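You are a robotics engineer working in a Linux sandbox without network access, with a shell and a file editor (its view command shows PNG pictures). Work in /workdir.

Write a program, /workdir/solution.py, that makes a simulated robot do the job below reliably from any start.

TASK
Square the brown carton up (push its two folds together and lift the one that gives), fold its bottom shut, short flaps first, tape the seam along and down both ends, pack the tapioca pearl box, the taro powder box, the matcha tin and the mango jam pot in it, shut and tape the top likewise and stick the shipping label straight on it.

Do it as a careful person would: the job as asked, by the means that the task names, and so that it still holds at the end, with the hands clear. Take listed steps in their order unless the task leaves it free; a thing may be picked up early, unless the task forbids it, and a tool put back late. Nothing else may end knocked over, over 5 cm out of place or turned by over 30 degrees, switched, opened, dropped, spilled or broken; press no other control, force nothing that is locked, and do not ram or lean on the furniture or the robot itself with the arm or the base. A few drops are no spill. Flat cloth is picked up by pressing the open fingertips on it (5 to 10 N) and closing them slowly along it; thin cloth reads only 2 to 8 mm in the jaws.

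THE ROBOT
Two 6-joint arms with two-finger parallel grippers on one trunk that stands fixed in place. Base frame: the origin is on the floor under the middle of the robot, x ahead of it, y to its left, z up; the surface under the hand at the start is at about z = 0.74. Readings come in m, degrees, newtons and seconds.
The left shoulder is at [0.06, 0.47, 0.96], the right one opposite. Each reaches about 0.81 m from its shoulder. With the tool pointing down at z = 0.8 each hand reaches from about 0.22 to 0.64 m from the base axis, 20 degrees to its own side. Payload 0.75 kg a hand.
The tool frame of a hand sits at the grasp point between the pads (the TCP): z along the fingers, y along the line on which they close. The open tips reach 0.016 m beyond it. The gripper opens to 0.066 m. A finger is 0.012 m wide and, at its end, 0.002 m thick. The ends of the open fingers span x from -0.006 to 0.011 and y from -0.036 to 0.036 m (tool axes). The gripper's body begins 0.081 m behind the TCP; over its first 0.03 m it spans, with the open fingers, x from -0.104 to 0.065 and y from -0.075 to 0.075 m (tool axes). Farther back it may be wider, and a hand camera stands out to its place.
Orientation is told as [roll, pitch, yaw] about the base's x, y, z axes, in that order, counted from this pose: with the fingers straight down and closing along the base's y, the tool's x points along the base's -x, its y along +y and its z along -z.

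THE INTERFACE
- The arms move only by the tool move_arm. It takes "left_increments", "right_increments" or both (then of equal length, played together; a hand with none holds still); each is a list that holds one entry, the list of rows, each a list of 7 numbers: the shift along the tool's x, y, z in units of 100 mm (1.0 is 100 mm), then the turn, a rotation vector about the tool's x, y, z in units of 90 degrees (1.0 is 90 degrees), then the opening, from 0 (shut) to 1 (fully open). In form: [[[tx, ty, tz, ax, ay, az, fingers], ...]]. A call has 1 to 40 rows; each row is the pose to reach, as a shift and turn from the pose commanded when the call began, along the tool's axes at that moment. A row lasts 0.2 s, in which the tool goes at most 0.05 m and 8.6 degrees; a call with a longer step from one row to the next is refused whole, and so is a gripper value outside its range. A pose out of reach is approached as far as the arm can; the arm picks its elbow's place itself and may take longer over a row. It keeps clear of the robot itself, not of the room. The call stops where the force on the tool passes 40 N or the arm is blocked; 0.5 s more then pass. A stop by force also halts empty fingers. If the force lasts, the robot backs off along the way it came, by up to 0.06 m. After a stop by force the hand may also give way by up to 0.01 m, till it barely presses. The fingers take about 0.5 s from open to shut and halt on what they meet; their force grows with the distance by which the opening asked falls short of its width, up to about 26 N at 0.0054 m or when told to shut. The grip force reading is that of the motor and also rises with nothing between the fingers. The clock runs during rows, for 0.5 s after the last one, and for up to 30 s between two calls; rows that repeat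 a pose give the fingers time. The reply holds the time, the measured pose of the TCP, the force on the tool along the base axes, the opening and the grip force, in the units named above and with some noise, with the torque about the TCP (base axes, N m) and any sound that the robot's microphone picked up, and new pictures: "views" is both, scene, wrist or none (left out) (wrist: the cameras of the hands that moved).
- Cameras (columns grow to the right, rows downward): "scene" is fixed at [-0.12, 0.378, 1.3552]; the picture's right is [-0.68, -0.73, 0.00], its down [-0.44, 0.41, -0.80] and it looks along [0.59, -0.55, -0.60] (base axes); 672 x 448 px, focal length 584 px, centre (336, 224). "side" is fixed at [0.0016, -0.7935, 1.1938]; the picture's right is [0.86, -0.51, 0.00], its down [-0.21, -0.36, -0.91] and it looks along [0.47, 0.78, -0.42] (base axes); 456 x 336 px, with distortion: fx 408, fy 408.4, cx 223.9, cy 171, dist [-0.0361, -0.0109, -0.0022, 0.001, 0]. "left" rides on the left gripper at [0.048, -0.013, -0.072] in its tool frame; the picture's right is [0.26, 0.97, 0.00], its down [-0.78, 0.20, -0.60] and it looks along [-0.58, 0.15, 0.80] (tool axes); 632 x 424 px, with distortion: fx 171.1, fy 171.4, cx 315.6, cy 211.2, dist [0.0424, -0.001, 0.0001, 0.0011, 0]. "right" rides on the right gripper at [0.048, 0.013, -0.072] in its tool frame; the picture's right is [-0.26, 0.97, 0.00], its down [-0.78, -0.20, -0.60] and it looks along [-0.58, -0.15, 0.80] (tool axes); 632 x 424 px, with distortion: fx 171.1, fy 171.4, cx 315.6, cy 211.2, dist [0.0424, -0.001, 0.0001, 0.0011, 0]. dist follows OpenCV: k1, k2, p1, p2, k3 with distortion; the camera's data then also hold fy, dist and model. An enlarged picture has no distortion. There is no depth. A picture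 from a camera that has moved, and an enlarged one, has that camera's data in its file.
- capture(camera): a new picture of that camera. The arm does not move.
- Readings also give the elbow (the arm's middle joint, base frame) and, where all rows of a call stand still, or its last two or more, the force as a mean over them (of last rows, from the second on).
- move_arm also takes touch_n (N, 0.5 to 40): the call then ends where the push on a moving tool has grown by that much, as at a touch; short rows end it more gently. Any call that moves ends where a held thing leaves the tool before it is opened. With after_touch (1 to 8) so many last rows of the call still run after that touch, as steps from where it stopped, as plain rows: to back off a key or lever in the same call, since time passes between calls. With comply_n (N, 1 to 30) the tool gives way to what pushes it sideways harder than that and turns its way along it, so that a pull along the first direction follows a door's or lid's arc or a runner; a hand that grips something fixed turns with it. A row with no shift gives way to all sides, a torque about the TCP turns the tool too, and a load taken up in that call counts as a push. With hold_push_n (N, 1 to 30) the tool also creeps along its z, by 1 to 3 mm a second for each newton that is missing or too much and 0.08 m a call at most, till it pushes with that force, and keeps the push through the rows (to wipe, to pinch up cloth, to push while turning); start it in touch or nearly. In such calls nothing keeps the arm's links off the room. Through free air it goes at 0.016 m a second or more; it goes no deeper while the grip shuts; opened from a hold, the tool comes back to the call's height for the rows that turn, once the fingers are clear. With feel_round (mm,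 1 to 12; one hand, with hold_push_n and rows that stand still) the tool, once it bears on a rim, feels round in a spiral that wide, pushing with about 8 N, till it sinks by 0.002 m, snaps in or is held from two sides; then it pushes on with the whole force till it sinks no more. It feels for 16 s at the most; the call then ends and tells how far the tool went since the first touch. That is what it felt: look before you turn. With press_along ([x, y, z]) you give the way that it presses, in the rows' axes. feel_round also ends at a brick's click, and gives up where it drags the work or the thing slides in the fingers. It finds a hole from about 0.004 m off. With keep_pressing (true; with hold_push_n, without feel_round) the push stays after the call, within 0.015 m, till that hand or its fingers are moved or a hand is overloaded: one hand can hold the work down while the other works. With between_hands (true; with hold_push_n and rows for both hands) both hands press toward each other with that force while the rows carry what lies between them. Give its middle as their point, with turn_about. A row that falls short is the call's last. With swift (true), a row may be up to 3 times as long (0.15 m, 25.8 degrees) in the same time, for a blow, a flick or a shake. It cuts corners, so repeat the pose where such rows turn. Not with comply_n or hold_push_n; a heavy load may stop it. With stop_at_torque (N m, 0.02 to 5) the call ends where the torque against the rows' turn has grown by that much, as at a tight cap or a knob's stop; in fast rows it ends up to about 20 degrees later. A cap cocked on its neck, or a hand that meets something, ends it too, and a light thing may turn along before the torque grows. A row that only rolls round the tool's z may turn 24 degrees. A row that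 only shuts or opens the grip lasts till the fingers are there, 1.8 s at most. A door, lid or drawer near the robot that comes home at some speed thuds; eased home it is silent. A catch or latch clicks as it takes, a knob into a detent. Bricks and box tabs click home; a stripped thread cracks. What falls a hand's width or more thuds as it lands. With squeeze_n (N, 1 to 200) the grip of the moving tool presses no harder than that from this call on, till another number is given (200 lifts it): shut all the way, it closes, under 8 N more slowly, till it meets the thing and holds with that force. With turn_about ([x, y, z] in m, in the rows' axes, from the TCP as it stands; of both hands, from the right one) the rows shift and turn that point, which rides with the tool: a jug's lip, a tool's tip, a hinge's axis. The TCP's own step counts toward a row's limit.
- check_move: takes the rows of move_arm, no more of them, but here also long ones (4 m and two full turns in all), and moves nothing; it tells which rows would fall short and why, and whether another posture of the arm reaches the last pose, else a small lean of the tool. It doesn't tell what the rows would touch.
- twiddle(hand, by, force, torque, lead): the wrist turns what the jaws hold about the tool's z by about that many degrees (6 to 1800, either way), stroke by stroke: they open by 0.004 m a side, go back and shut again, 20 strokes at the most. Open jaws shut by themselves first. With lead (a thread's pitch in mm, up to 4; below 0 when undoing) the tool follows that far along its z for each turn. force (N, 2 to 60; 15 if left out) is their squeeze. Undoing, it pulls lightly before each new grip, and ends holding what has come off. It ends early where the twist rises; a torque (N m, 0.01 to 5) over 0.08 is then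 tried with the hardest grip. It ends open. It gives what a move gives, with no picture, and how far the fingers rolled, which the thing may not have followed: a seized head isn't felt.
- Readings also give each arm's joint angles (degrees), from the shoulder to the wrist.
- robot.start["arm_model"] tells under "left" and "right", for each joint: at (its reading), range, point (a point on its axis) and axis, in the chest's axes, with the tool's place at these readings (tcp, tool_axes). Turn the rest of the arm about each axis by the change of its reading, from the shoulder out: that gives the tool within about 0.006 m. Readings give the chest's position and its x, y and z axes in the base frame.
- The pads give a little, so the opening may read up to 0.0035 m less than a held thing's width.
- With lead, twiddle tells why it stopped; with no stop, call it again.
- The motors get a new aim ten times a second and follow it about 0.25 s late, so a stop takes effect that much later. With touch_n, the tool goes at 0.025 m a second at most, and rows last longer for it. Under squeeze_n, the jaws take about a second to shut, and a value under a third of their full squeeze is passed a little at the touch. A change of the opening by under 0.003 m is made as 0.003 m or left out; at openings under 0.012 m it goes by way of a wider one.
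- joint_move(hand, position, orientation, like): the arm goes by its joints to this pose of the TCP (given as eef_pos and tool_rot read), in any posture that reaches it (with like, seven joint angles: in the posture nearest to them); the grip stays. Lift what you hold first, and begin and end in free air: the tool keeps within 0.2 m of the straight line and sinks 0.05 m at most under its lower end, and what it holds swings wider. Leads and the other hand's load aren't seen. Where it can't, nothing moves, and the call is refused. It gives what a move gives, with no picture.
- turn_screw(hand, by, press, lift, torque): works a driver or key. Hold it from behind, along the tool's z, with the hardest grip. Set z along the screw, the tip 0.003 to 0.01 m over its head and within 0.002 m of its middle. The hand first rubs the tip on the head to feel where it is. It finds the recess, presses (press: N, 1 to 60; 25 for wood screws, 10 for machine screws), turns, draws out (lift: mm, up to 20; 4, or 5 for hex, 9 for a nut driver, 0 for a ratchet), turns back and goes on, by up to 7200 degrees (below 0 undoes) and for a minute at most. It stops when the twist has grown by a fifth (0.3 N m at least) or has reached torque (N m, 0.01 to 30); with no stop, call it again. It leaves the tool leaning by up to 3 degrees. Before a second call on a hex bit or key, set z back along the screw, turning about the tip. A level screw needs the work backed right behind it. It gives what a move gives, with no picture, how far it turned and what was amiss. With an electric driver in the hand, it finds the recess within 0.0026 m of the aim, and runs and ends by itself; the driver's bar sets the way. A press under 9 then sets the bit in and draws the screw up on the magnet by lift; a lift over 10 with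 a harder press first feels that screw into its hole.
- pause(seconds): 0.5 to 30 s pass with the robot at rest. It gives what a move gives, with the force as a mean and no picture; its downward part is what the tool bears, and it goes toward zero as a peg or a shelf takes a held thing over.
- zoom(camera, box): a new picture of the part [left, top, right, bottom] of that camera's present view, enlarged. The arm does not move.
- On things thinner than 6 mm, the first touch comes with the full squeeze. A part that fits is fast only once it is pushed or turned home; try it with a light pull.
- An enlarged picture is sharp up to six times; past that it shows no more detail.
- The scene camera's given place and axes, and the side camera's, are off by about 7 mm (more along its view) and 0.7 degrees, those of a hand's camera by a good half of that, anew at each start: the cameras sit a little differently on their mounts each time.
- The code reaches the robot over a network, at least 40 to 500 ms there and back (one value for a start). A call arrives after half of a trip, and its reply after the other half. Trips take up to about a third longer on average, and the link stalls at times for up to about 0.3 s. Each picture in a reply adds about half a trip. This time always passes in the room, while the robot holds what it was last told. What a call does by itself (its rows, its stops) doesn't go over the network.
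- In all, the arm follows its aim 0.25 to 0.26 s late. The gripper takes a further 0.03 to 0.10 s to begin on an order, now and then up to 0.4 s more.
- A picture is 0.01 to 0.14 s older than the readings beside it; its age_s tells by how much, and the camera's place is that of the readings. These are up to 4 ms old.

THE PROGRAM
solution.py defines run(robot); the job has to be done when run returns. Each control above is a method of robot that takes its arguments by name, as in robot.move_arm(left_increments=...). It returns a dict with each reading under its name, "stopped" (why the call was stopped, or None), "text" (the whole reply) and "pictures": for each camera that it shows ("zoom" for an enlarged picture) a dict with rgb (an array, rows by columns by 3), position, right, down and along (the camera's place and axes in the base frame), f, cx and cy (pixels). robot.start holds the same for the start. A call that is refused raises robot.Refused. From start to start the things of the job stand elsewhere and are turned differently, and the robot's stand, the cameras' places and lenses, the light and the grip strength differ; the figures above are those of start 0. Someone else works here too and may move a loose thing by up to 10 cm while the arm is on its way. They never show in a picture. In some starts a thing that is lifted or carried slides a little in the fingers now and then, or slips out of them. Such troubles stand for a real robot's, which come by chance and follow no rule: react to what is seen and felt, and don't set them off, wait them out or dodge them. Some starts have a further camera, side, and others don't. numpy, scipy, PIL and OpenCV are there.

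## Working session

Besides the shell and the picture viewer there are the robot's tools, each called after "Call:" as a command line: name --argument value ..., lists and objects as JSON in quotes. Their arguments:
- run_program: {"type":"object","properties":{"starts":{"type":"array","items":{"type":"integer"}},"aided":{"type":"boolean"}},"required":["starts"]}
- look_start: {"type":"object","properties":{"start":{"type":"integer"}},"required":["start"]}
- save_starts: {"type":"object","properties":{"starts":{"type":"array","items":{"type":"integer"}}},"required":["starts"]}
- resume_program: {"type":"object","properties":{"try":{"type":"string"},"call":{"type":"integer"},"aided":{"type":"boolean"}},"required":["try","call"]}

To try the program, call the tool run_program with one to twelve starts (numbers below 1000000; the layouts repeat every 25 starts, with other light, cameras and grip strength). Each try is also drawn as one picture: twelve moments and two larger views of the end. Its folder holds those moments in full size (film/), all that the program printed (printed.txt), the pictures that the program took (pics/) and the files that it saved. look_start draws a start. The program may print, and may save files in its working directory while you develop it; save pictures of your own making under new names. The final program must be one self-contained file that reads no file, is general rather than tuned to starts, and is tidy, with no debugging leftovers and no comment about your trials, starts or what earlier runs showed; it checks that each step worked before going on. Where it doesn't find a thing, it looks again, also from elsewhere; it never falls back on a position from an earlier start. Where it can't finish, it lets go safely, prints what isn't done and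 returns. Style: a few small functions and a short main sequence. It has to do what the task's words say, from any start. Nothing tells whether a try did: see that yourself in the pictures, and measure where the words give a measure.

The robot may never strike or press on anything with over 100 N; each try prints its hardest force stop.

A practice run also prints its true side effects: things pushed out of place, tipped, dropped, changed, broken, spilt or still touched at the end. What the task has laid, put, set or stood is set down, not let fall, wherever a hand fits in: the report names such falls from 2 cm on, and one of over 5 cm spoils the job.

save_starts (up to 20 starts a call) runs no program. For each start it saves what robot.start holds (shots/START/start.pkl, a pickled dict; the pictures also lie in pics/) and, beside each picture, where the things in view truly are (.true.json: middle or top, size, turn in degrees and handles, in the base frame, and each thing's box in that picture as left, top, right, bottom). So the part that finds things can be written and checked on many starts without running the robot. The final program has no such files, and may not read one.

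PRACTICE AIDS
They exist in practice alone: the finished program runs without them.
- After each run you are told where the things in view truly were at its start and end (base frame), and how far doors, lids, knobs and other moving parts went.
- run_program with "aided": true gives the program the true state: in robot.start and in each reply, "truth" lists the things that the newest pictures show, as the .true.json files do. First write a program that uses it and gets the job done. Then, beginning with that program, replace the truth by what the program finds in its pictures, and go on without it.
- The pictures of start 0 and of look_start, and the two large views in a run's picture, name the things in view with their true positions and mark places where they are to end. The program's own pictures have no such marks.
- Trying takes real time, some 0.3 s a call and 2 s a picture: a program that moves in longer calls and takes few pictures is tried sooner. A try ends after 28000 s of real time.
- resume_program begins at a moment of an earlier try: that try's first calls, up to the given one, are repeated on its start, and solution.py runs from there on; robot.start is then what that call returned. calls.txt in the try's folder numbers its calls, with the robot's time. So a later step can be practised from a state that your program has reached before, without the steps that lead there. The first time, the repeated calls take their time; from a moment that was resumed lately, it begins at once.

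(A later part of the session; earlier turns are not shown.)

Call:
run_program --starts '[7,310,1,3,6,9,11,15,17,20,22,24]' --aided true

```text
start 7: the program ran to its end; ended at 1674 s after 755 calls; force stops 0; side effects: none; picture: runs/118_start7/film.png
truly, at the start (base frame, m): brown carton middle [0.391, -0.183, 0.742], turned -71.0 degrees; tapioca pearl box middle [0.312, 0.067, 0.76], turned 28.0 degrees; brown carton inside top [0.349, -0.198, 0.828], turned -71.0 degrees; taro powder box middle [0.413, 0.025, 0.758], turned -99.0 degrees; matcha tin middle [0.345, 0.171, 0.76], turned -125.0 degrees; mango jam pot middle [0.454, 0.136, 0.76], turned 55.0 degrees; shipping label middle [0.603, 0.041, 0.815], turned -109.0 degrees; brown carton left wall middle [0.379, -0.15, 0.749], turned to 2.0 degrees (shut 90.0, open 0.0); brown carton left bottom flap middle [0.294, -0.18, 0.749], turned to 0.0 degrees (shut 90.0, open 0.0); brown carton front bottom flap middle [0.302, -0.214, 0.742], turned to 0.0 degrees (shut 90.0, open 0.0); brown carton left top flap middle [0.464, -0.12, 0.749], turned to 0.0 degrees (shut 90.0, open 0.0); brown carton front top flap middle [0.479, -0.152, 0.742], turned to 0.0 degrees (shut 90.0, open 0.0); brown carton back wall middle [0.447, -0.343, 0.752], turned to 178.0 degrees (shut 90.0, open 0.0); brown carton back bottom flap middle [0.359, -0.374, 0.752], turned to 0.0 degrees (shut 90.0, open 0.0); brown carton back top flap middle [0.536, -0.312, 0.752], turned to 0.0 degrees (shut 90.0, open 0.0); brown carton right wall middle [0.459, -0.377, 0.745], turned to 2.0 degrees (shut 90.0, open 0.0)
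truly, at the end (base frame, m): brown carton middle [0.391, -0.088, 0.792], turned -39.0 degrees; tapioca pearl box middle [0.408, -0.154, 0.767], turned -46.0 degrees; brown carton inside top [0.336, -0.155, 0.748], turned -39.0 degrees; taro powder box middle [0.352, -0.217, 0.765], turned 140.0 degrees; matcha tin middle [0.319, -0.081, 0.768], turned 60.0 degrees; mango jam pot middle [0.266, -0.144, 0.768], turned 149.0 degrees; shipping label middle [0.362, -0.121, 0.845], turned -130.0 degrees; brown carton right top flap middle [0.396, -0.204, 0.839], turned to 90.0 degrees (shut 90.0, open 0.0); brown carton back top flap middle [0.308, -0.188, 0.843], turned to 90.0 degrees (shut 90.0, open 0.0); brown carton right wall middle [0.429, -0.232, 0.792], turned to 90.0 degrees (shut 90.0, open 0.0); brown carton back wall middle [0.28, -0.221, 0.792], turned to 90.0 degrees (shut 90.0, open 0.0); red tape gun middle [0.414, -0.608, 0.769], turned 24.0 degrees; brown carton front top flap middle [0.363, -0.121, 0.843], turned to 90.3 degrees (shut 90.0, open 0.0); brown carton right bottom flap middle [0.396, -0.204, 0.745], turned to 89.7 degrees (shut 90.0, open 0.0); brown carton left top flap middle [0.275, -0.105, 0.839], turned to 90.0 degrees (shut 90.0, open 0.0); brown carton back bottom flap middle [0.308, -0.188, 0.742], turned to 90.0 degrees (shut 90.0, open 0.0)
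truly, parts that move: brown carton left wall turns from 90 (shut) to 0 (open) degrees: 2 at the start, 2 to 135 on the way, 90 at the end; brown carton left bottom flap turns from 90 (shut) to 0 (open) degrees: 0 at the start, 0 to 138.7 on the way, 89.7 at the end; brown carton front bottom flap turns from 90 (shut) to 0 (open) degrees: 0 at the start, -7.8 to 90.4 on the way, 90 at the end; brown carton left top flap turns from 90 (shut) to 0 (open) degrees: 0 at the start, -1 to 125.4 on the way, 90 at the end; brown carton front top flap turns from 90 (shut) to 0 (open) degrees: 0 at the start, -4.9 to 90.3 on the way, 90.3 at the end; brown carton back wall turns from 90 (shut) to 0 (open) degrees: 178 at the start, 45 to 178 on the way, 90 at the end; brown carton back bottom flap turns from 90 (shut) to 0 (open) degrees: 0 at the start, -4.5 to 90.4 on the way, 90 at the end; brown carton back top flap turns from 90 (shut) to 0 (open) degrees: 0 at the start, -3.4 to 90.3 on the way, 90 at the end
Trying again: an arm was stopped.
Trying again: the tapioca pearl box is not in the fingers.

start 310: the program ran to its end; ended at 1881 s after 719 calls; force stops 0; side effects: none; picture: runs/118_start310/film.png
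truly, at the start (base frame, m): brown carton middle [0.466, -0.115, 0.742], turned -90.0 degrees; tapioca pearl box middle [0.535, 0.059, 0.76], turned 0.0 degrees; brown carton inside top [0.422, -0.115, 0.828], turned -90.0 degrees; taro powder box middle [0.463, 0.322, 0.758], turned -72.0 degrees; matcha tin middle [0.562, 0.185, 0.76], turned -155.0 degrees; mango jam pot middle [0.341, 0.191, 0.76], turned -175.0 degrees; shipping label middle [0.653, 0.184, 0.815], turned -95.0 degrees; brown carton left bottom flap middle [0.377, -0.079, 0.749], turned to 0.0 degrees (shut 90.0, open 0.0); brown carton front bottom flap middle [0.373, -0.115, 0.742], turned to 0.0 degrees (shut 90.0, open 0.0); brown carton left wall middle [0.467, -0.08, 0.749], turned to 2.0 degrees (shut 90.0, open 0.0); brown carton back bottom flap middle [0.372, -0.284, 0.752], turned to 0.0 degrees (shut 90.0, open 0.0); brown carton back wall middle [0.466, -0.285, 0.752], turned to 178.0 degrees (shut 90.0, open 0.0); brown carton left top flap middle [0.556, -0.08, 0.749], turned to 0.0 degrees (shut 90.0, open 0.0); brown carton front top flap middle [0.56, -0.115, 0.742], turned to 0.0 degrees (shut 90.0, open 0.0); brown carton back top flap middle [0.56, -0.285, 0.752], turned to 0.0 degrees (shut 90.0, open 0.0); label feeder middle [0.679, 0.182, 0.777], turned -95.0 degrees
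truly, at the end (base frame, m): brown carton middle [0.402, -0.085, 0.792], turned -42.0 degrees; tapioca pearl box middle [0.417, -0.161, 0.767], turned -44.0 degrees; brown carton inside top [0.345, -0.15, 0.748], turned -42.0 degrees; taro powder box middle [0.361, -0.217, 0.765], turned -44.0 degrees; matcha tin middle [0.338, -0.08, 0.768], turned -73.0 degrees; mango jam pot middle [0.281, -0.144, 0.768], turned -6.0 degrees; shipping label middle [0.374, -0.12, 0.845], turned -133.0 degrees; brown carton right top flap middle [0.404, -0.203, 0.839], turned to 90.0 degrees (shut 90.0, open 0.0); brown carton back top flap middle [0.317, -0.184, 0.843], turned to 90.0 degrees (shut 90.0, open 0.0); brown carton right wall middle [0.436, -0.231, 0.792], turned to 89.5 degrees (shut 90.0, open 0.0); red tape gun middle [0.499, -0.5, 0.769], turned 18.0 degrees; brown carton back wall middle [0.288, -0.216, 0.792], turned to 90.5 degrees (shut 90.0, open 0.0); brown carton front top flap middle [0.374, -0.117, 0.843], turned to 90.3 degrees (shut 90.0, open 0.0); brown carton left top flap middle [0.286, -0.098, 0.839], turned to 90.0 degrees (shut 90.0, open 0.0); brown carton back bottom flap middle [0.317, -0.184, 0.742], turned to 90.0 degrees (shut 90.0, open 0.0); brown carton left wall middle [0.254, -0.07, 0.792], turned to 89.5 degrees (shut 90.0, open 0.0)
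truly, parts that move: brown carton left bottom flap turns from 90 (shut) to 0 (open) degrees: 0 at the start, -0.4 to 140.5 on the way, 89.7 at the end; brown carton front bottom flap turns from 90 (shut) to 0 (open) degrees: 0 at the start, -6 to 90.5 on the way, 90 at the end; brown carton left wall turns from 90 (shut) to 0 (open) degrees: 2 at the start, 2 to 135 on the way, 89.5 at the end; brown carton back bottom flap turns from 90 (shut) to 0 (open) degrees: 0 at the start, -4.7 to 90.5 on the way, 90 at the end; brown carton back wall turns from 90 (shut) to 0 (open) degrees: 178 at the start, 45 to 178 on the way, 90.5 at the end; brown carton left top flap turns from 90 (shut) to 0 (open) degrees: 0 at the start, 0 to 125.4 on the way, 90 at the end; brown carton front top flap turns from 90 (shut) to 0 (open) degrees: 0 at the start, -4.8 to 90.3 on the way, 90.3 at the end; brown carton back top flap turns from 90 (shut) to 0 (open) degrees: 0 at the start, -7.2 to 90.3 on the way, 90 at the end
Trying again: the matcha tin is not where it was.

start 1: the program ran to its end; ended at 1477 s after 647 calls; force stops 0; side effects: none; picture: runs/118_start1/film.png
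truly, at the start (base frame, m): brown carton middle [0.435, -0.125, 0.742], turned -62.0 degrees; tapioca pearl box middle [0.321, 0.245, 0.76], turned -9.0 degrees; brown carton inside top [0.395, -0.146, 0.828], turned -62.0 degrees; taro powder box middle [0.352, 0.101, 0.758], turned 67.0 degrees; matcha tin middle [0.465, 0.144, 0.76], turned 144.0 degrees; mango jam pot middle [0.601, 0.278, 0.76], turned 63.0 degrees; shipping label middle [0.59, 0.153, 0.815], turned -123.0 degrees; label feeder middle [0.611, 0.139, 0.777], turned -123.0 degrees; brown carton left bottom flap middle [0.339, -0.136, 0.749], turned to 0.0 degrees (shut 90.0, open 0.0); brown carton front bottom flap middle [0.352, -0.169, 0.742], turned to 0.0 degrees (shut 90.0, open 0.0); brown carton left wall middle [0.418, -0.094, 0.749], turned to 2.0 degrees (shut 90.0, open 0.0); brown carton left top flap middle [0.498, -0.051, 0.749], turned to 0.0 degrees (shut 90.0, open 0.0); brown carton front top flap middle [0.518, -0.08, 0.742], turned to 0.0 degrees (shut 90.0, open 0.0); brown carton back bottom flap middle [0.432, -0.319, 0.752], turned to 0.0 degrees (shut 90.0, open 0.0); brown carton back wall middle [0.515, -0.274, 0.752], turned to 178.0 degrees (shut 90.0, open 0.0); brown carton right bottom flap middle [0.452, -0.348, 0.745], turned to -0.0 degrees (shut 90.0, open 0.0)
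truly, at the end (base frame, m): brown carton middle [0.4, -0.081, 0.792], turned -38.0 degrees; tapioca pearl box middle [0.42, -0.151, 0.767], turned 141.0 degrees; brown carton inside top [0.347, -0.149, 0.748], turned -38.0 degrees; taro powder box middle [0.366, -0.213, 0.765], turned -38.0 degrees; matcha tin middle [0.331, -0.076, 0.768], turned -117.0 degrees; mango jam pot middle [0.277, -0.143, 0.768], turned -157.0 degrees; shipping label middle [0.374, -0.117, 0.845], turned -127.0 degrees; brown carton right top flap middle [0.409, -0.198, 0.839], turned to 90.0 degrees (shut 90.0, open 0.0); brown carton back top flap middle [0.32, -0.184, 0.843], turned to 90.1 degrees (shut 90.0, open 0.0); brown carton right wall middle [0.443, -0.225, 0.792], turned to 89.9 degrees (shut 90.0, open 0.0); brown carton back wall middle [0.293, -0.218, 0.792], turned to 90.1 degrees (shut 90.0, open 0.0); red tape gun middle [0.512, -0.506, 0.769], turned 25.0 degrees; brown carton front top flap middle [0.374, -0.115, 0.843], turned to 90.3 degrees (shut 90.0, open 0.0); brown carton left top flap middle [0.285, -0.101, 0.839], turned to 90.0 degrees (shut 90.0, open 0.0); brown carton back bottom flap middle [0.32, -0.184, 0.742], turned to 90.0 degrees (shut 90.0, open 0.0); label feeder middle [0.611, 0.139, 0.777], turned -123.0 degrees
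truly, parts that move: brown carton left bottom flap turns from 90 (shut) to 0 (open) degrees: 0 at the start, -0.2 to 140.3 on the way, 89.7 at the end; brown carton front bottom flap turns from 90 (shut) to 0 (open) degrees: 0 at the start, -7.5 to 90.5 on the way, 90 at the end; brown carton left wall turns from 90 (shut) to 0 (open) degrees: 2 at the start, 2 to 135 on the way, 89.9 at the end; brown carton left top flap turns from 90 (shut) to 0 (open) degrees: 0 at the start, 0 to 125.4 on the way, 90 at the end; brown carton front top flap turns from 90 (shut) to 0 (open) degrees: 0 at the start, -5.1 to 90.3 on the way, 90.3 at the end; brown carton back bottom flap turns from 90 (shut) to 0 (open) degrees: 0 at the start, -3.9 to 90.5 on the way, 90 at the end; brown carton back wall turns from 90 (shut) to 0 (open) degrees: 178 at the start, 45 to 178 on the way, 90.1 at the end; brown carton right bottom flap turns from 90 (shut) to 0 (open) degrees: -0 at the start, -0.3 to 137.2 on the way, 89.7 at the end

start 3: the program ran to its end; ended at 1599 s after 698 calls; force stops 0; side effects: none; picture: runs/118_start3/film.png
truly, at the start (base frame, m): brown carton middle [0.44, -0.105, 0.742], turned -90.0 degrees; tapioca pearl box middle [0.311, 0.12, 0.76], turned -105.0 degrees; brown carton inside top [0.395, -0.105, 0.828], turned -90.0 degrees; taro powder box middle [0.411, 0.244, 0.758], turned 79.0 degrees; matcha tin middle [0.443, 0.141, 0.76], turned 53.0 degrees; mango jam pot middle [0.523, 0.271, 0.76], turned 62.0 degrees; shipping label middle [0.605, 0.14, 0.815], turned -90.0 degrees; label feeder middle [0.631, 0.14, 0.777], turned -90.0 degrees; brown carton left bottom flap middle [0.35, -0.07, 0.749], turned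 to 0.0 degrees (shut 90.0, open 0.0); brown carton front bottom flap middle [0.346, -0.105, 0.742], turned to 0.0 degrees (shut 90.0, open 0.0); brown carton left wall middle [0.44, -0.07, 0.749], turned to 2.0 degrees (shut 90.0, open 0.0); brown carton back bottom flap middle [0.346, -0.275, 0.752], turned to 0.0 degrees (shut 90.0, open 0.0); brown carton right bottom flap middle [0.35, -0.31, 0.745], turned to -0.0 degrees (shut 90.0, open 0.0); brown carton back wall middle [0.44, -0.275, 0.752], turned to 178.0 degrees (shut 90.0, open 0.0); brown carton left top flap middle [0.53, -0.07, 0.749], turned to 0.0 degrees (shut 90.0, open 0.0); brown carton front top flap middle [0.534, -0.105, 0.742], turned to 0.0 degrees (shut 90.0, open 0.0)
truly, at the end (base frame, m): brown carton middle [0.4, -0.089, 0.792], turned -41.0 degrees; tapioca pearl box middle [0.412, -0.16, 0.767], turned 138.0 degrees; brown carton inside top [0.344, -0.155, 0.748], turned -41.0 degrees; taro powder box middle [0.357, -0.221, 0.765], turned -41.0 degrees; matcha tin middle [0.331, -0.082, 0.768], turned 151.0 degrees; mango jam pot middle [0.277, -0.146, 0.768], turned 156.0 degrees; shipping label middle [0.371, -0.124, 0.845], turned -133.0 degrees; brown carton right top flap middle [0.403, -0.206, 0.839], turned to 90.0 degrees (shut 90.0, open 0.0); brown carton back top flap middle [0.315, -0.188, 0.843], turned to 90.1 degrees (shut 90.0, open 0.0); red tape gun middle [0.467, -0.516, 0.769], turned 9.0 degrees; brown carton right wall middle [0.436, -0.235, 0.792], turned to 90.0 degrees (shut 90.0, open 0.0); brown carton back wall middle [0.287, -0.221, 0.792], turned to 90.0 degrees (shut 90.0, open 0.0); brown carton front top flap middle [0.372, -0.122, 0.843], turned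 to 90.3 degrees (shut 90.0, open 0.0); brown carton right bottom flap middle [0.403, -0.206, 0.745], turned to 89.7 degrees (shut 90.0, open 0.0); brown carton left top flap middle [0.284, -0.104, 0.839], turned to 90.0 degrees (shut 90.0, open 0.0); brown carton back bottom flap middle [0.315, -0.188, 0.742], turned to 90.0 degrees (shut 90.0, open 0.0)
truly, parts that move: brown carton left bottom flap turns from 90 (shut) to 0 (open) degrees: 0 at the start, 0 to 140 on the way, 89.7 at the end; brown carton front bottom flap turns from 90 (shut) to 0 (open) degrees: 0 at the start, -7.1 to 90.4 on the way, 90 at the end; brown carton left wall turns from 90 (shut) to 0 (open) degrees: 2 at the start, 2 to 135 on the way, 90 at the end; brown carton back bottom flap turns from 90 (shut) to 0 (open) degrees: 0 at the start, -4.5 to 90.4 on the way, 90 at the end; brown carton right bottom flap turns from 90 (shut) to 0 (open) degrees: -0 at the start, -0.2 to 138.6 on the way, 89.7 at the end; brown carton back wall turns from 90 (shut) to 0 (open) degrees: 178 at the start, 45 to 178 on the way, 90 at the end; brown carton left top flap turns from 90 (shut) to 0 (open) degrees: 0 at the start, 0 to 125.5 on the way, 90 at the end; brown carton front top flap turns from 90 (shut) to 0 (open) degrees: 0 at the start, -6.1 to 90.3 on the way, 90.3 at the end
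Trying again: an arm was stopped.

start 6: the program ran to its end; ended at 1791 s after 750 calls; force stops 0; side effects: none; picture: runs/118_start6/film.png
truly, at the start (base frame, m): brown carton middle [0.424, -0.096, 0.742], turned -90.0 degrees; tapioca pearl box middle [0.343, 0.208, 0.76], turned 73.0 degrees; brown carton inside top [0.379, -0.096, 0.828], turned -90.0 degrees; taro powder box middle [0.399, 0.312, 0.758], turned -16.0 degrees; matcha tin middle [0.543, 0.244, 0.76], turned 76.0 degrees; mango jam pot middle [0.462, 0.106, 0.76], turned 127.0 degrees; shipping label middle [0.666, 0.119, 0.815], turned -112.0 degrees; brown carton left bottom flap middle [0.334, -0.061, 0.749], turned to 0.0 degrees (shut 90.0, open 0.0); brown carton front bottom flap middle [0.33, -0.096, 0.742], turned to 0.0 degrees (shut 90.0, open 0.0); brown carton left wall middle [0.423, -0.061, 0.749], turned to 2.0 degrees (shut 90.0, open 0.0); brown carton back bottom flap middle [0.33, -0.266, 0.752], turned to 0.0 degrees (shut 90.0, open 0.0); brown carton right bottom flap middle [0.334, -0.301, 0.745], turned to -0.0 degrees (shut 90.0, open 0.0); brown carton back wall middle [0.424, -0.266, 0.752], turned to 178.0 degrees (shut 90.0, open 0.0); brown carton left top flap middle [0.513, -0.06, 0.749], turned to 0.0 degrees (shut 90.0, open 0.0); brown carton right wall middle [0.424, -0.301, 0.745], turned to 2.0 degrees (shut 90.0, open 0.0); brown carton front top flap middle [0.517, -0.095, 0.742], turned to 0.0 degrees (shut 90.0, open 0.0)
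truly, at the end (base frame, m): brown carton middle [0.41, -0.076, 0.792], turned -43.0 degrees; tapioca pearl box middle [0.422, -0.151, 0.767], turned -44.0 degrees; brown carton inside top [0.352, -0.14, 0.748], turned -43.0 degrees; taro powder box middle [0.37, -0.207, 0.765], turned 136.0 degrees; matcha tin middle [0.343, -0.068, 0.768], turned 169.0 degrees; mango jam pot middle [0.285, -0.129, 0.768], turned -112.0 degrees; shipping label middle [0.379, -0.107, 0.846], turned -132.0 degrees; brown carton right top flap middle [0.41, -0.192, 0.839], turned to 90.0 degrees (shut 90.0, open 0.0); red tape gun middle [0.471, -0.47, 0.769], turned 15.0 degrees; brown carton back top flap middle [0.322, -0.171, 0.843], turned to 90.1 degrees (shut 90.0, open 0.0); brown carton right wall middle [0.441, -0.222, 0.792], turned to 90.2 degrees (shut 90.0, open 0.0); brown carton back wall middle [0.292, -0.203, 0.792], turned to 89.8 degrees (shut 90.0, open 0.0); brown carton front top flap middle [0.381, -0.108, 0.843], turned to 90.3 degrees (shut 90.0, open 0.0); brown carton left top flap middle [0.293, -0.087, 0.839], turned to 90.0 degrees (shut 90.0, open 0.0); brown carton back bottom flap middle [0.322, -0.171, 0.742], turned to 90.0 degrees (shut 90.0, open 0.0); brown carton left wall middle [0.262, -0.057, 0.792], turned to 90.2 degrees (shut 90.0, open 0.0)
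truly, parts that move: brown carton left bottom flap turns from 90 (shut) to 0 (open) degrees: 0 at the start, -1.4 to 141.6 on the way, 89.7 at the end; brown carton front bottom flap turns from 90 (shut) to 0 (open) degrees: 0 at the start, -8.7 to 90.5 on the way, 90 at the end; brown carton left wall turns from 90 (shut) to 0 (open) degrees: 2 at the start, 2 to 135 on the way, 90.2 at the end; brown carton back bottom flap turns from 90 (shut) to 0 (open) degrees: 0 at the start, -4.8 to 90.6 on the way, 90 at the end; brown carton right bottom flap turns from 90 (shut) to 0 (open) degrees: -0 at the start, -1.5 to 140.1 on the way, 89.7 at the end; brown carton back wall turns from 90 (shut) to 0 (open) degrees: 178 at the start, 45 to 178 on the way, 89.8 at the end; brown carton left top flap turns from 90 (shut) to 0 (open) degrees: 0 at the start, -0.1 to 125.4 on the way, 90 at the end; brown carton right wall turns from 90 (shut) to 0 (open) degrees: 2 at the start, 2 to 135 on the way, 90.2 at the end
Trying again: the carton does not open.

start 9: the program ran to its end; ended at 1755 s after 694 calls; force stops 0; side effects: none; picture: runs/118_start9/film.png
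truly, at the start (base frame, m): brown carton middle [0.39, -0.105, 0.742], turned -90.0 degrees; tapioca pearl box middle [0.25, 0.088, 0.76], turned -162.0 degrees; brown carton inside top [0.345, -0.105, 0.828], turned -90.0 degrees; taro powder box middle [0.399, 0.269, 0.758], turned 6.0 degrees; matcha tin middle [0.445, 0.09, 0.76], turned -90.0 degrees; mango jam pot middle [0.379, 0.181, 0.76], turned -120.0 degrees; shipping label middle [0.555, 0.14, 0.815], turned -90.0 degrees; brown carton left bottom flap middle [0.3, -0.07, 0.749], turned to 0.0 degrees (shut 90.0, open 0.0); brown carton front bottom flap middle [0.296, -0.105, 0.742], turned to 0.0 degrees (shut 90.0, open 0.0); brown carton left wall middle [0.39, -0.07, 0.749], turned to 2.0 degrees (shut 90.0, open 0.0); label feeder middle [0.581, 0.14, 0.777], turned -90.0 degrees; brown carton back bottom flap middle [0.296, -0.275, 0.752], turned to 0.0 degrees (shut 90.0, open 0.0); brown carton left top flap middle [0.48, -0.07, 0.749], turned to 0.0 degrees (shut 90.0, open 0.0); brown carton back wall middle [0.39, -0.275, 0.752], turned to 178.0 degrees (shut 90.0, open 0.0); brown carton front top flap middle [0.484, -0.105, 0.742], turned to 0.0 degrees (shut 90.0, open 0.0); brown carton right bottom flap middle [0.3, -0.31, 0.745], turned to -0.0 degrees (shut 90.0, open 0.0)
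truly, at the end (base frame, m): brown carton middle [0.4, -0.09, 0.792], turned -38.0 degrees; tapioca pearl box middle [0.418, -0.161, 0.767], turned 142.0 degrees; brown carton inside top [0.347, -0.159, 0.748], turned -38.0 degrees; taro powder box middle [0.367, -0.222, 0.765], turned -40.0 degrees; matcha tin middle [0.333, -0.081, 0.768], turned 27.0 degrees; mango jam pot middle [0.28, -0.152, 0.768], turned 51.0 degrees; shipping label middle [0.372, -0.124, 0.845], turned -129.0 degrees; brown carton right top flap middle [0.409, -0.206, 0.839], turned to 90.0 degrees (shut 90.0, open 0.0); red tape gun middle [0.416, -0.516, 0.769], turned 9.0 degrees; brown carton back top flap middle [0.319, -0.192, 0.843], turned to 90.0 degrees (shut 90.0, open 0.0); brown carton back wall middle [0.293, -0.227, 0.792], turned to 89.6 degrees (shut 90.0, open 0.0); brown carton right wall middle [0.443, -0.233, 0.792], turned to 90.4 degrees (shut 90.0, open 0.0); brown carton front top flap middle [0.374, -0.124, 0.843], turned to 90.3 degrees (shut 90.0, open 0.0); brown carton left top flap middle [0.284, -0.11, 0.839], turned to 90.0 degrees (shut 90.0, open 0.0); label feeder middle [0.581, 0.14, 0.777], turned -90.0 degrees; brown carton back bottom flap middle [0.319, -0.192, 0.742], turned to 90.0 degrees (shut 90.0, open 0.0)
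truly, parts that move: brown carton left bottom flap turns from 90 (shut) to 0 (open) degrees: 0 at the start, 0 to 140.2 on the way, 89.7 at the end; brown carton front bottom flap turns from 90 (shut) to 0 (open) degrees: 0 at the start, -7.4 to 90.4 on the way, 90 at the end; brown carton left wall turns from 90 (shut) to 0 (open) degrees: 2 at the start, 2 to 135 on the way, 90.4 at the end; brown carton back bottom flap turns from 90 (shut) to 0 (open) degrees: 0 at the start, -4.8 to 90.4 on the way, 90 at the end; brown carton left top flap turns from 90 (shut) to 0 (open) degrees: 0 at the start, 0 to 125.4 on the way, 90 at the end; brown carton back wall turns from 90 (shut) to 0 (open) degrees: 178 at the start, 45 to 178 on the way, 89.6 at the end; brown carton front top flap turns from 90 (shut) to 0 (open) degrees: 0 at the start, -5.4 to 90.3 on the way, 90.3 at the end; brown carton right bottom flap turns from 90 (shut) to 0 (open) degrees: -0 at the start, -0 to 135.3 on the way, 89.7 at the end
Trying again: the tapioca pearl box is not where it was.

start 11: the program ran to its end; ended at 2044 s after 782 calls; force stops 0; side effects: none; picture: runs/118_start11/film.png
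truly, at the start (base frame, m): brown carton middle [0.351, -0.109, 0.742], turned -81.0 degrees; tapioca pearl box middle [0.471, 0.086, 0.76], turned 93.0 degrees; brown carton inside top [0.307, -0.117, 0.828], turned -81.0 degrees; taro powder box middle [0.355, 0.346, 0.758], turned -26.0 degrees; matcha tin middle [0.327, 0.196, 0.76], turned 133.0 degrees; mango jam pot middle [0.374, 0.091, 0.76], turned -83.0 degrees; shipping label middle [0.577, 0.166, 0.815], turned -80.0 degrees; brown carton left wall middle [0.345, -0.075, 0.749], turned to 2.0 degrees (shut 90.0, open 0.0); brown carton left bottom flap middle [0.257, -0.089, 0.749], turned to 0.0 degrees (shut 90.0, open 0.0); brown carton front bottom flap middle [0.259, -0.125, 0.742], turned to 0.0 degrees (shut 90.0, open 0.0); brown carton left top flap middle [0.434, -0.06, 0.749], turned to 0.0 degrees (shut 90.0, open 0.0); brown carton front top flap middle [0.444, -0.094, 0.742], turned to 0.0 degrees (shut 90.0, open 0.0); brown carton back wall middle [0.379, -0.277, 0.752], turned to 178.0 degrees (shut 90.0, open 0.0); brown carton back bottom flap middle [0.286, -0.292, 0.752], turned to 0.0 degrees (shut 90.0, open 0.0); brown carton back top flap middle [0.471, -0.261, 0.752], turned to 0.0 degrees (shut 90.0, open 0.0); label feeder middle [0.603, 0.17, 0.777], turned -80.0 degrees
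truly, at the end (base frame, m): brown carton middle [0.404, -0.081, 0.792], turned -38.0 degrees; tapioca pearl box middle [0.421, -0.151, 0.767], turned -38.0 degrees; brown carton inside top [0.35, -0.149, 0.748], turned -38.0 degrees; taro powder box middle [0.367, -0.213, 0.765], turned 141.0 degrees; matcha tin middle [0.334, -0.078, 0.768], turned -52.0 degrees; mango jam pot middle [0.283, -0.143, 0.768], turned 14.0 degrees; shipping label middle [0.377, -0.117, 0.845], turned -129.0 degrees; brown carton right top flap middle [0.412, -0.198, 0.839], turned to 90.0 degrees (shut 90.0, open 0.0); brown carton back top flap middle [0.323, -0.183, 0.843], turned to 90.0 degrees (shut 90.0, open 0.0); red tape gun middle [0.426, -0.558, 0.769], turned -3.0 degrees; brown carton back wall middle [0.297, -0.217, 0.792], turned to 90.2 degrees (shut 90.0, open 0.0); brown carton right wall middle [0.446, -0.225, 0.792], turned to 89.8 degrees (shut 90.0, open 0.0); brown carton front top flap middle [0.377, -0.114, 0.843], turned to 90.3 degrees (shut 90.0, open 0.0); brown carton left top flap middle [0.289, -0.1, 0.839], turned to 90.0 degrees (shut 90.0, open 0.0); label feeder middle [0.603, 0.17, 0.777], turned -81.0 degrees; brown carton back bottom flap middle [0.323, -0.183, 0.742], turned to 90.0 degrees (shut 90.0, open 0.0)
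truly, parts that move: brown carton left wall turns from 90 (shut) to 0 (open) degrees: 2 at the start, 2 to 135 on the way, 89.8 at the end; brown carton left bottom flap turns from 90 (shut) to 0 (open) degrees: 0 at the start, -0.1 to 140 on the way, 89.7 at the end; brown carton front bottom flap turns from 90 (shut) to 0 (open) degrees: 0 at the start, -8.3 to 90.5 on the way, 90 at the end; brown carton left top flap turns from 90 (shut) to 0 (open) degrees: 0 at the start, -0.3 to 125.4 on the way, 90 at the end; brown carton front top flap turns from 90 (shut) to 0 (open) degrees: 0 at the start, -3.8 to 90.3 on the way, 90.3 at the end; brown carton back wall turns from 90 (shut) to 0 (open) degrees: 178 at the start, 45 to 178 on the way, 90.2 at the end; brown carton back bottom flap turns from 90 (shut) to 0 (open) degrees: 0 at the start, -4.4 to 90.5 on the way, 90 at the end; brown carton back top flap turns from 90 (shut) to 0 (open) degrees: 0 at the start, -3.2 to 90.3 on the way, 90 at the end
Trying again: the taro powder box is not in the fingers.
Trying again: the taro powder box is not where it was.

start 15: the program ran to its end; ended at 1596 s after 682 calls; force stops 0; side effects: none; picture: runs/118_start15/film.png
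truly, at the start (base frame, m): brown carton middle [0.43, -0.181, 0.742], turned -73.0 degrees; tapioca pearl box middle [0.554, 0.233, 0.76], turned 4.0 degrees; brown carton inside top [0.388, -0.194, 0.828], turned -73.0 degrees; taro powder box middle [0.365, 0.037, 0.758], turned 128.0 degrees; matcha tin middle [0.632, -0.084, 0.76], turned 42.0 degrees; mango jam pot middle [0.324, 0.145, 0.76], turned 70.0 degrees; shipping label middle [0.576, 0.063, 0.815], turned -80.0 degrees; brown carton left bottom flap middle [0.334, -0.173, 0.749], turned to 0.0 degrees (shut 90.0, open 0.0); brown carton left wall middle [0.42, -0.147, 0.749], turned to 2.0 degrees (shut 90.0, open 0.0); brown carton front bottom flap middle [0.34, -0.208, 0.742], turned to 0.0 degrees (shut 90.0, open 0.0); brown carton left top flap middle [0.507, -0.122, 0.749], turned to 0.0 degrees (shut 90.0, open 0.0); brown carton front top flap middle [0.52, -0.154, 0.742], turned to 0.0 degrees (shut 90.0, open 0.0); brown carton back bottom flap middle [0.389, -0.371, 0.752], turned to 0.0 degrees (shut 90.0, open 0.0); brown carton back wall middle [0.479, -0.344, 0.752], turned to 178.0 degrees (shut 90.0, open 0.0); brown carton right bottom flap middle [0.403, -0.403, 0.745], turned to -0.0 degrees (shut 90.0, open 0.0); brown carton right wall middle [0.489, -0.378, 0.745], turned to 2.0 degrees (shut 90.0, open 0.0)
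truly, at the end (base frame, m): brown carton middle [0.398, -0.084, 0.792], turned -37.0 degrees; tapioca pearl box middle [0.412, -0.156, 0.767], turned 141.0 degrees; brown carton inside top [0.345, -0.152, 0.748], turned -37.0 degrees; taro powder box middle [0.364, -0.22, 0.765], turned -40.0 degrees; matcha tin middle [0.33, -0.081, 0.768], turned -161.0 degrees; mango jam pot middle [0.278, -0.148, 0.768], turned -103.0 degrees; shipping label middle [0.37, -0.119, 0.845], turned -129.0 degrees; brown carton right top flap middle [0.407, -0.199, 0.839], turned to 90.0 degrees (shut 90.0, open 0.0); brown carton back top flap middle [0.317, -0.186, 0.843], turned to 90.0 degrees (shut 90.0, open 0.0); brown carton back wall middle [0.291, -0.22, 0.792], turned to 89.5 degrees (shut 90.0, open 0.0); brown carton right wall middle [0.441, -0.226, 0.792], turned to 90.5 degrees (shut 90.0, open 0.0); brown carton front top flap middle [0.372, -0.118, 0.843], turned to 90.3 degrees (shut 90.0, open 0.0); red tape gun middle [0.535, -0.558, 0.769], turned 33.0 degrees; brown carton left top flap middle [0.282, -0.105, 0.839], turned to 90.0 degrees (shut 90.0, open 0.0); brown carton back bottom flap middle [0.317, -0.186, 0.742], turned to 90.0 degrees (shut 90.0, open 0.0); brown carton left wall middle [0.248, -0.078, 0.792], turned to 90.5 degrees (shut 90.0, open 0.0)
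truly, parts that move: brown carton left bottom flap turns from 90 (shut) to 0 (open) degrees: 0 at the start, -0.4 to 138.8 on the way, 89.7 at the end; brown carton left wall turns from 90 (shut) to 0 (open) degrees: 2 at the start, 2 to 135 on the way, 90.5 at the end; brown carton front bottom flap turns from 90 (shut) to 0 (open) degrees: 0 at the start, -7.5 to 90.4 on the way, 90 at the end; brown carton left top flap turns from 90 (shut) to 0 (open) degrees: 0 at the start, 0 to 125.4 on the way, 90 at the end; brown carton front top flap turns from 90 (shut) to 0 (open) degrees: 0 at the start, -4.8 to 90.3 on the way, 90.3 at the end; brown carton back bottom flap turns from 90 (shut) to 0 (open) degrees: 0 at the start, -4.2 to 90.4 on the way, 90 at the end; brown carton back wall turns from 90 (shut) to 0 (open) degrees: 178 at the start, 45 to 178 on the way, 89.5 at the end; brown carton right bottom flap turns from 90 (shut) to 0 (open) degrees: -0 at the start, -0 to 138.5 on the way, 89.7 at the end

start 17: the program ran to its end; ended at 1629 s after 681 calls; force stops 0; side effects: none; picture: runs/118_start17/film.png
truly, at the start (base frame, m): brown carton middle [0.505, -0.151, 0.742], turned -87.0 degrees; tapioca pearl box middle [0.399, 0.216, 0.76], turned 129.0 degrees; brown carton inside top [0.46, -0.153, 0.828], turned -87.0 degrees; taro powder box middle [0.538, 0.078, 0.758], turned 83.0 degrees; matcha tin middle [0.621, 0.297, 0.76], turned 153.0 degrees; mango jam pot middle [0.359, 0.091, 0.76], turned -119.0 degrees; shipping label middle [0.651, 0.131, 0.815], turned -66.0 degrees; brown carton left bottom flap middle [0.413, -0.121, 0.749], turned to 0.0 degrees (shut 90.0, open 0.0); brown carton front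 bottom flap middle [0.411, -0.156, 0.742], turned to 0.0 degrees (shut 90.0, open 0.0); brown carton left wall middle [0.503, -0.116, 0.749], turned to 2.0 degrees (shut 90.0, open 0.0); water globe middle [0.41, 0.84, 0.789], turned -90.0 degrees; brown carton back bottom flap middle [0.419, -0.326, 0.752], turned to 0.0 degrees (shut 90.0, open 0.0); brown carton back wall middle [0.513, -0.321, 0.752], turned to 178.0 degrees (shut 90.0, open 0.0); brown carton left top flap middle [0.593, -0.112, 0.749], turned to 0.0 degrees (shut 90.0, open 0.0); brown carton front top flap middle [0.598, -0.147, 0.742], turned to 0.0 degrees (shut 90.0, open 0.0); coffee cylinder middle [0.39, 0.955, 0.787], turned -90.0 degrees
truly, at the end (base frame, m): brown carton middle [0.386, -0.092, 0.792], turned -35.0 degrees; tapioca pearl box middle [0.408, -0.165, 0.767], turned -38.0 degrees; brown carton inside top [0.337, -0.163, 0.748], turned -35.0 degrees; taro powder box middle [0.36, -0.228, 0.765], turned 143.0 degrees; matcha tin middle [0.323, -0.091, 0.768], turned -166.0 degrees; mango jam pot middle [0.272, -0.161, 0.768], turned -20.0 degrees; shipping label middle [0.363, -0.129, 0.845], turned -128.0 degrees; brown carton right top flap middle [0.402, -0.208, 0.839], turned to 90.0 degrees (shut 90.0, open 0.0); brown carton back top flap middle [0.313, -0.2, 0.843], turned to 90.0 degrees (shut 90.0, open 0.0); brown carton back wall middle [0.289, -0.235, 0.792], turned to 90.5 degrees (shut 90.0, open 0.0); brown carton right wall middle [0.438, -0.233, 0.792], turned to 89.5 degrees (shut 90.0, open 0.0); red tape gun middle [0.482, -0.519, 0.769], turned 17.0 degrees; brown carton front top flap middle [0.362, -0.127, 0.843], turned to 90.3 degrees (shut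 90.0, open 0.0); brown carton left top flap middle [0.273, -0.119, 0.839], turned to 90.0 degrees (shut 90.0, open 0.0); brown carton back bottom flap middle [0.313, -0.2, 0.742], turned to 90.0 degrees (shut 90.0, open 0.0); brown carton front bottom flap middle [0.362, -0.127, 0.742], turned to 90.0 degrees (shut 90.0, open 0.0)
truly, parts that move: brown carton left bottom flap turns from 90 (shut) to 0 (open) degrees: 0 at the start, -0.9 to 138.5 on the way, 89.7 at the end; brown carton front bottom flap turns from 90 (shut) to 0 (open) degrees: 0 at the start, -6.9 to 90.3 on the way, 90 at the end; brown carton left wall turns from 90 (shut) to 0 (open) degrees: 2 at the start, 2 to 135 on the way, 89.5 at the end; brown carton back bottom flap turns from 90 (shut) to 0 (open) degrees: 0 at the start, -4.5 to 90.3 on the way, 90 at the end; brown carton back wall turns from 90 (shut) to 0 (open) degrees: 178 at the start, 45 to 178 on the way, 90.5 at the end; brown carton left top flap turns from 90 (shut) to 0 (open) degrees: 0 at the start, 0 to 125.4 on the way, 90 at the end; brown carton front top flap turns from 90 (shut) to 0 (open) degrees: 0 at the start, -4.5 to 90.3 on the way, 90.3 at the end; brown carton back top flap turns from 90 (shut) to 0 (open) degrees: 0 at the start, -6.6 to 90.3 on the way, 90 at the end

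start 20: the program ran to its end; ended at 1436 s after 643 calls; force stops 0; side effects: none; picture: runs/118_start20/film.png
truly, at the start (base frame, m): brown carton middle [0.423, -0.142, 0.742], turned -60.0 degrees; tapioca pearl box middle [0.3, 0.129, 0.76], turned -70.0 degrees; brown carton inside top [0.384, -0.165, 0.828], turned -60.0 degrees; taro powder box middle [0.418, 0.182, 0.758], turned 100.0 degrees; matcha tin middle [0.534, 0.153, 0.76], turned 130.0 degrees; mango jam pot middle [0.514, 0.299, 0.76], turned -112.0 degrees; shipping label middle [0.656, 0.104, 0.815], turned -80.0 degrees; water globe middle [0.36, 0.84, 0.789], turned -90.0 degrees; brown carton left bottom flap middle [0.327, -0.157, 0.749], turned to 0.0 degrees (shut 90.0, open 0.0); brown carton front bottom flap middle [0.342, -0.19, 0.742], turned to 0.0 degrees (shut 90.0, open 0.0); brown carton left wall middle [0.405, -0.112, 0.749], turned to 2.0 degrees (shut 90.0, open 0.0); coffee cylinder middle [0.34, 0.955, 0.787], turned -90.0 degrees; globe lid middle [0.49, 0.85, 0.748], turned -90.0 degrees; brown carton left top flap middle [0.483, -0.066, 0.749], turned to 0.0 degrees (shut 90.0, open 0.0); brown carton front top flap middle [0.504, -0.095, 0.742], turned to 0.0 degrees (shut 90.0, open 0.0); steel filter middle [0.445, 0.955, 0.771], turned -90.0 degrees
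truly, at the end (base frame, m): brown carton middle [0.407, -0.077, 0.792], turned -41.0 degrees; tapioca pearl box middle [0.419, -0.154, 0.767], turned 137.0 degrees; brown carton inside top [0.35, -0.143, 0.748], turned -41.0 degrees; taro powder box middle [0.366, -0.212, 0.765], turned -42.0 degrees; matcha tin middle [0.341, -0.068, 0.768], turned -131.0 degrees; mango jam pot middle [0.286, -0.133, 0.768], turned 10.0 degrees; shipping label middle [0.377, -0.114, 0.845], turned -133.0 degrees; brown carton right top flap middle [0.41, -0.196, 0.839], turned to 90.0 degrees (shut 90.0, open 0.0); brown carton back top flap middle [0.323, -0.177, 0.843], turned to 90.1 degrees (shut 90.0, open 0.0); red tape gun middle [0.432, -0.54, 0.769], turned 2.0 degrees; brown carton right wall middle [0.443, -0.224, 0.792], turned to 89.2 degrees (shut 90.0, open 0.0); brown carton back wall middle [0.295, -0.209, 0.792], turned to 90.8 degrees (shut 90.0, open 0.0); brown carton front top flap middle [0.379, -0.11, 0.843], turned to 90.3 degrees (shut 90.0, open 0.0); brown carton left top flap middle [0.292, -0.091, 0.839], turned to 90.0 degrees (shut 90.0, open 0.0); brown carton back bottom flap middle [0.323, -0.177, 0.742], turned to 90.0 degrees (shut 90.0, open 0.0); brown carton left wall middle [0.259, -0.063, 0.792], turned to 89.2 degrees (shut 90.0, open 0.0)
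truly, parts that move: brown carton left bottom flap turns from 90 (shut) to 0 (open) degrees: 0 at the start, 0 to 140.1 on the way, 89.7 at the end; brown carton front bottom flap turns from 90 (shut) to 0 (open) degrees: 0 at the start, -7.3 to 90.4 on the way, 90 at the end; brown carton left wall turns from 90 (shut) to 0 (open) degrees: 2 at the start, 2 to 135 on the way, 89.2 at the end; brown carton left top flap turns from 90 (shut) to 0 (open) degrees: 0 at the start, 0 to 125.4 on the way, 90 at the end; brown carton front top flap turns from 90 (shut) to 0 (open) degrees: 0 at the start, -5 to 90.3 on the way, 90.3 at the end; brown carton back bottom flap turns from 90 (shut) to 0 (open) degrees: 0 at the start, -4.8 to 90.4 on the way, 90 at the end; brown carton back wall turns from 90 (shut) to 0 (open) degrees: 178 at the start, 45 to 178 on the way, 90.8 at the end; brown carton back top flap turns from 90 (shut) to 0 (open) degrees: 0 at the start, -9 to 90.3 on the way, 90.1 at the end

start 22: the program ran to its end; ended at 1614 s after 683 calls; force stops 0; side effects: none; picture: runs/118_start22/film.png
truly, at the start (base frame, m): brown carton middle [0.396, -0.146, 0.742], turned -96.0 degrees; tapioca pearl box middle [0.356, 0.036, 0.76], turned 12.0 degrees; brown carton inside top [0.352, -0.142, 0.828], turned -96.0 degrees; taro powder box middle [0.436, 0.19, 0.758], turned -64.0 degrees; matcha tin middle [0.462, 0.051, 0.76], turned 48.0 degrees; mango jam pot middle [0.586, 0.244, 0.76], turned 141.0 degrees; shipping label middle [0.596, 0.035, 0.815], turned -107.0 degrees; brown carton left bottom flap middle [0.311, -0.102, 0.749], turned to 0.0 degrees (shut 90.0, open 0.0); brown carton front bottom flap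 middle [0.303, -0.136, 0.742], turned to 0.0 degrees (shut 90.0, open 0.0); brown carton left wall middle [0.4, -0.112, 0.749], turned to 2.0 degrees (shut 90.0, open 0.0); label feeder middle [0.621, 0.028, 0.777], turned -107.0 degrees; brown carton left top flap middle [0.49, -0.121, 0.749], turned to 0.0 degrees (shut 90.0, open 0.0); brown carton back bottom flap middle [0.285, -0.305, 0.752], turned to 0.0 degrees (shut 90.0, open 0.0); brown carton front top flap middle [0.49, -0.156, 0.742], turned to 0.0 degrees (shut 90.0, open 0.0); brown carton back wall middle [0.378, -0.315, 0.752], turned to 178.0 degrees (shut 90.0, open 0.0); brown carton right wall middle [0.375, -0.35, 0.745], turned to 2.0 degrees (shut 90.0, open 0.0)
truly, at the end (base frame, m): brown carton middle [0.41, -0.081, 0.792], turned -38.0 degrees; tapioca pearl box middle [0.431, -0.151, 0.767], turned -44.0 degrees; brown carton inside top [0.357, -0.15, 0.748], turned -38.0 degrees; taro powder box middle [0.38, -0.215, 0.765], turned 141.0 degrees; matcha tin middle [0.34, -0.077, 0.768], turned -141.0 degrees; mango jam pot middle [0.288, -0.142, 0.768], turned -64.0 degrees; shipping label middle [0.382, -0.118, 0.846], turned -129.0 degrees; brown carton right top flap middle [0.419, -0.198, 0.839], turned to 90.0 degrees (shut 90.0, open 0.0); brown carton back top flap middle [0.329, -0.184, 0.843], turned to 90.0 degrees (shut 90.0, open 0.0); red tape gun middle [0.434, -0.537, 0.769], turned 10.0 degrees; brown carton back wall middle [0.302, -0.218, 0.792], turned to 89.7 degrees (shut 90.0, open 0.0); brown carton right wall middle [0.452, -0.225, 0.792], turned to 90.3 degrees (shut 90.0, open 0.0); brown carton front top flap middle [0.384, -0.115, 0.843], turned to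 90.3 degrees (shut 90.0, open 0.0); brown carton left top flap middle [0.294, -0.101, 0.839], turned to 90.0 degrees (shut 90.0, open 0.0); brown carton back bottom flap middle [0.329, -0.184, 0.742], turned to 90.0 degrees (shut 90.0, open 0.0); brown carton left wall middle [0.26, -0.075, 0.792], turned to 90.3 degrees (shut 90.0, open 0.0)
truly, parts that move: brown carton left bottom flap turns from 90 (shut) to 0 (open) degrees: 0 at the start, -1.2 to 141 on the way, 89.7 at the end; brown carton front bottom flap turns from 90 (shut) to 0 (open) degrees: 0 at the start, -7.9 to 90.6 on the way, 90 at the end; brown carton left wall turns from 90 (shut) to 0 (open) degrees: 2 at the start, 2 to 135 on the way, 90.3 at the end; brown carton left top flap turns from 90 (shut) to 0 (open) degrees: 0 at the start, 0 to 125.4 on the way, 90 at the end; brown carton back bottom flap turns from 90 (shut) to 0 (open) degrees: 0 at the start, -4.6 to 90.6 on the way, 90 at the end; brown carton front top flap turns from 90 (shut) to 0 (open) degrees: 0 at the start, -5.1 to 90.3 on the way, 90.3 at the end; brown carton back wall turns from 90 (shut) to 0 (open) degrees: 178 at the start, 45 to 178 on the way, 89.7 at the end; brown carton right wall turns from 90 (shut) to 0 (open) degrees: 2 at the start, 2 to 135 on the way, 90.3 at the end

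start 24: the program ran to its end; ended at 1542 s after 700 calls; force stops 0; side effects: none; picture: runs/118_start24/film.png
truly, at the start (base frame, m): brown carton middle [0.44, -0.205, 0.742], turned -90.0 degrees; tapioca pearl box middle [0.331, -0.011, 0.76], turned -105.0 degrees; brown carton inside top [0.395, -0.205, 0.828], turned -90.0 degrees; taro powder box middle [0.446, 0.188, 0.758], turned 58.0 degrees; matcha tin middle [0.437, 0.039, 0.76], turned -176.0 degrees; mango jam pot middle [0.632, -0.094, 0.76], turned -115.0 degrees; shipping label middle [0.605, 0.04, 0.815], turned -90.0 degrees; brown carton back wall middle [0.44, -0.375, 0.752], turned to 178.0 degrees (shut 90.0, open 0.0); brown carton back bottom flap middle [0.346, -0.375, 0.752], turned to 0.0 degrees (shut 90.0, open 0.0); brown carton right wall middle [0.44, -0.41, 0.745], turned to 2.0 degrees (shut 90.0, open 0.0); brown carton right bottom flap middle [0.35, -0.41, 0.745], turned to -0.0 degrees (shut 90.0, open 0.0); brown carton front bottom flap middle [0.346, -0.205, 0.742], turned to 0.0 degrees (shut 90.0, open 0.0); brown carton back top flap middle [0.534, -0.375, 0.752], turned to 0.0 degrees (shut 90.0, open 0.0); brown carton left wall middle [0.44, -0.17, 0.749], turned to 2.0 degrees (shut 90.0, open 0.0); brown carton left bottom flap middle [0.35, -0.17, 0.749], turned to 0.0 degrees (shut 90.0, open 0.0); brown carton right top flap middle [0.53, -0.41, 0.745], turned to -0.0 degrees (shut 90.0, open 0.0)
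truly, at the end (base frame, m): brown carton middle [0.409, -0.076, 0.792], turned -41.0 degrees; tapioca pearl box middle [0.424, -0.144, 0.767], turned -42.0 degrees; brown carton inside top [0.352, -0.141, 0.748], turned -41.0 degrees; taro powder box middle [0.369, -0.206, 0.765], turned -42.0 degrees; matcha tin middle [0.344, -0.066, 0.768], turned -39.0 degrees; mango jam pot middle [0.286, -0.131, 0.768], turned -52.0 degrees; shipping label middle [0.381, -0.111, 0.845], turned -132.0 degrees; brown carton right top flap middle [0.413, -0.194, 0.839], turned to 90.0 degrees (shut 90.0, open 0.0); brown carton back top flap middle [0.326, -0.176, 0.843], turned to 90.1 degrees (shut 90.0, open 0.0); brown carton right wall middle [0.446, -0.222, 0.792], turned to 89.1 degrees (shut 90.0, open 0.0); brown carton back wall middle [0.298, -0.209, 0.792], turned to 90.9 degrees (shut 90.0, open 0.0); red tape gun middle [0.466, -0.622, 0.769], turned 0.0 degrees; brown carton front top flap middle [0.381, -0.108, 0.843], turned to 90.3 degrees (shut 90.0, open 0.0); brown carton left top flap middle [0.294, -0.09, 0.839], turned to 90.0 degrees (shut 90.0, open 0.0); brown carton back bottom flap middle [0.326, -0.176, 0.742], turned to 90.0 degrees (shut 90.0, open 0.0); brown carton left wall middle [0.261, -0.063, 0.792], turned to 89.1 degrees (shut 90.0, open 0.0)
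truly, parts that move: brown carton back wall turns from 90 (shut) to 0 (open) degrees: 178 at the start, 45 to 178 on the way, 90.9 at the end; brown carton back bottom flap turns from 90 (shut) to 0 (open) degrees: 0 at the start, -4 to 90.5 on the way, 90 at the end; brown carton right wall turns from 90 (shut) to 0 (open) degrees: 2 at the start, 2 to 135 on the way, 89.1 at the end; brown carton right bottom flap turns from 90 (shut) to 0 (open) degrees: -0 at the start, -3.4 to 141.9 on the way, 89.7 at the end; brown carton front bottom flap turns from 90 (shut) to 0 (open) degrees: 0 at the start, -8 to 90.4 on the way, 90 at the end; brown carton back top flap turns from 90 (shut) to 0 (open) degrees: 0 at the start, -2.5 to 90.3 on the way, 90.1 at the end; brown carton left wall turns from 90 (shut) to 0 (open) degrees: 2 at the start, 2 to 135 on the way, 89.1 at the end; brown carton left bottom flap turns from 90 (shut) to 0 (open) degrees: 0 at the start, 0 to 139.7 on the way, 89.7 at the end
Trying again: an arm was stopped.
```

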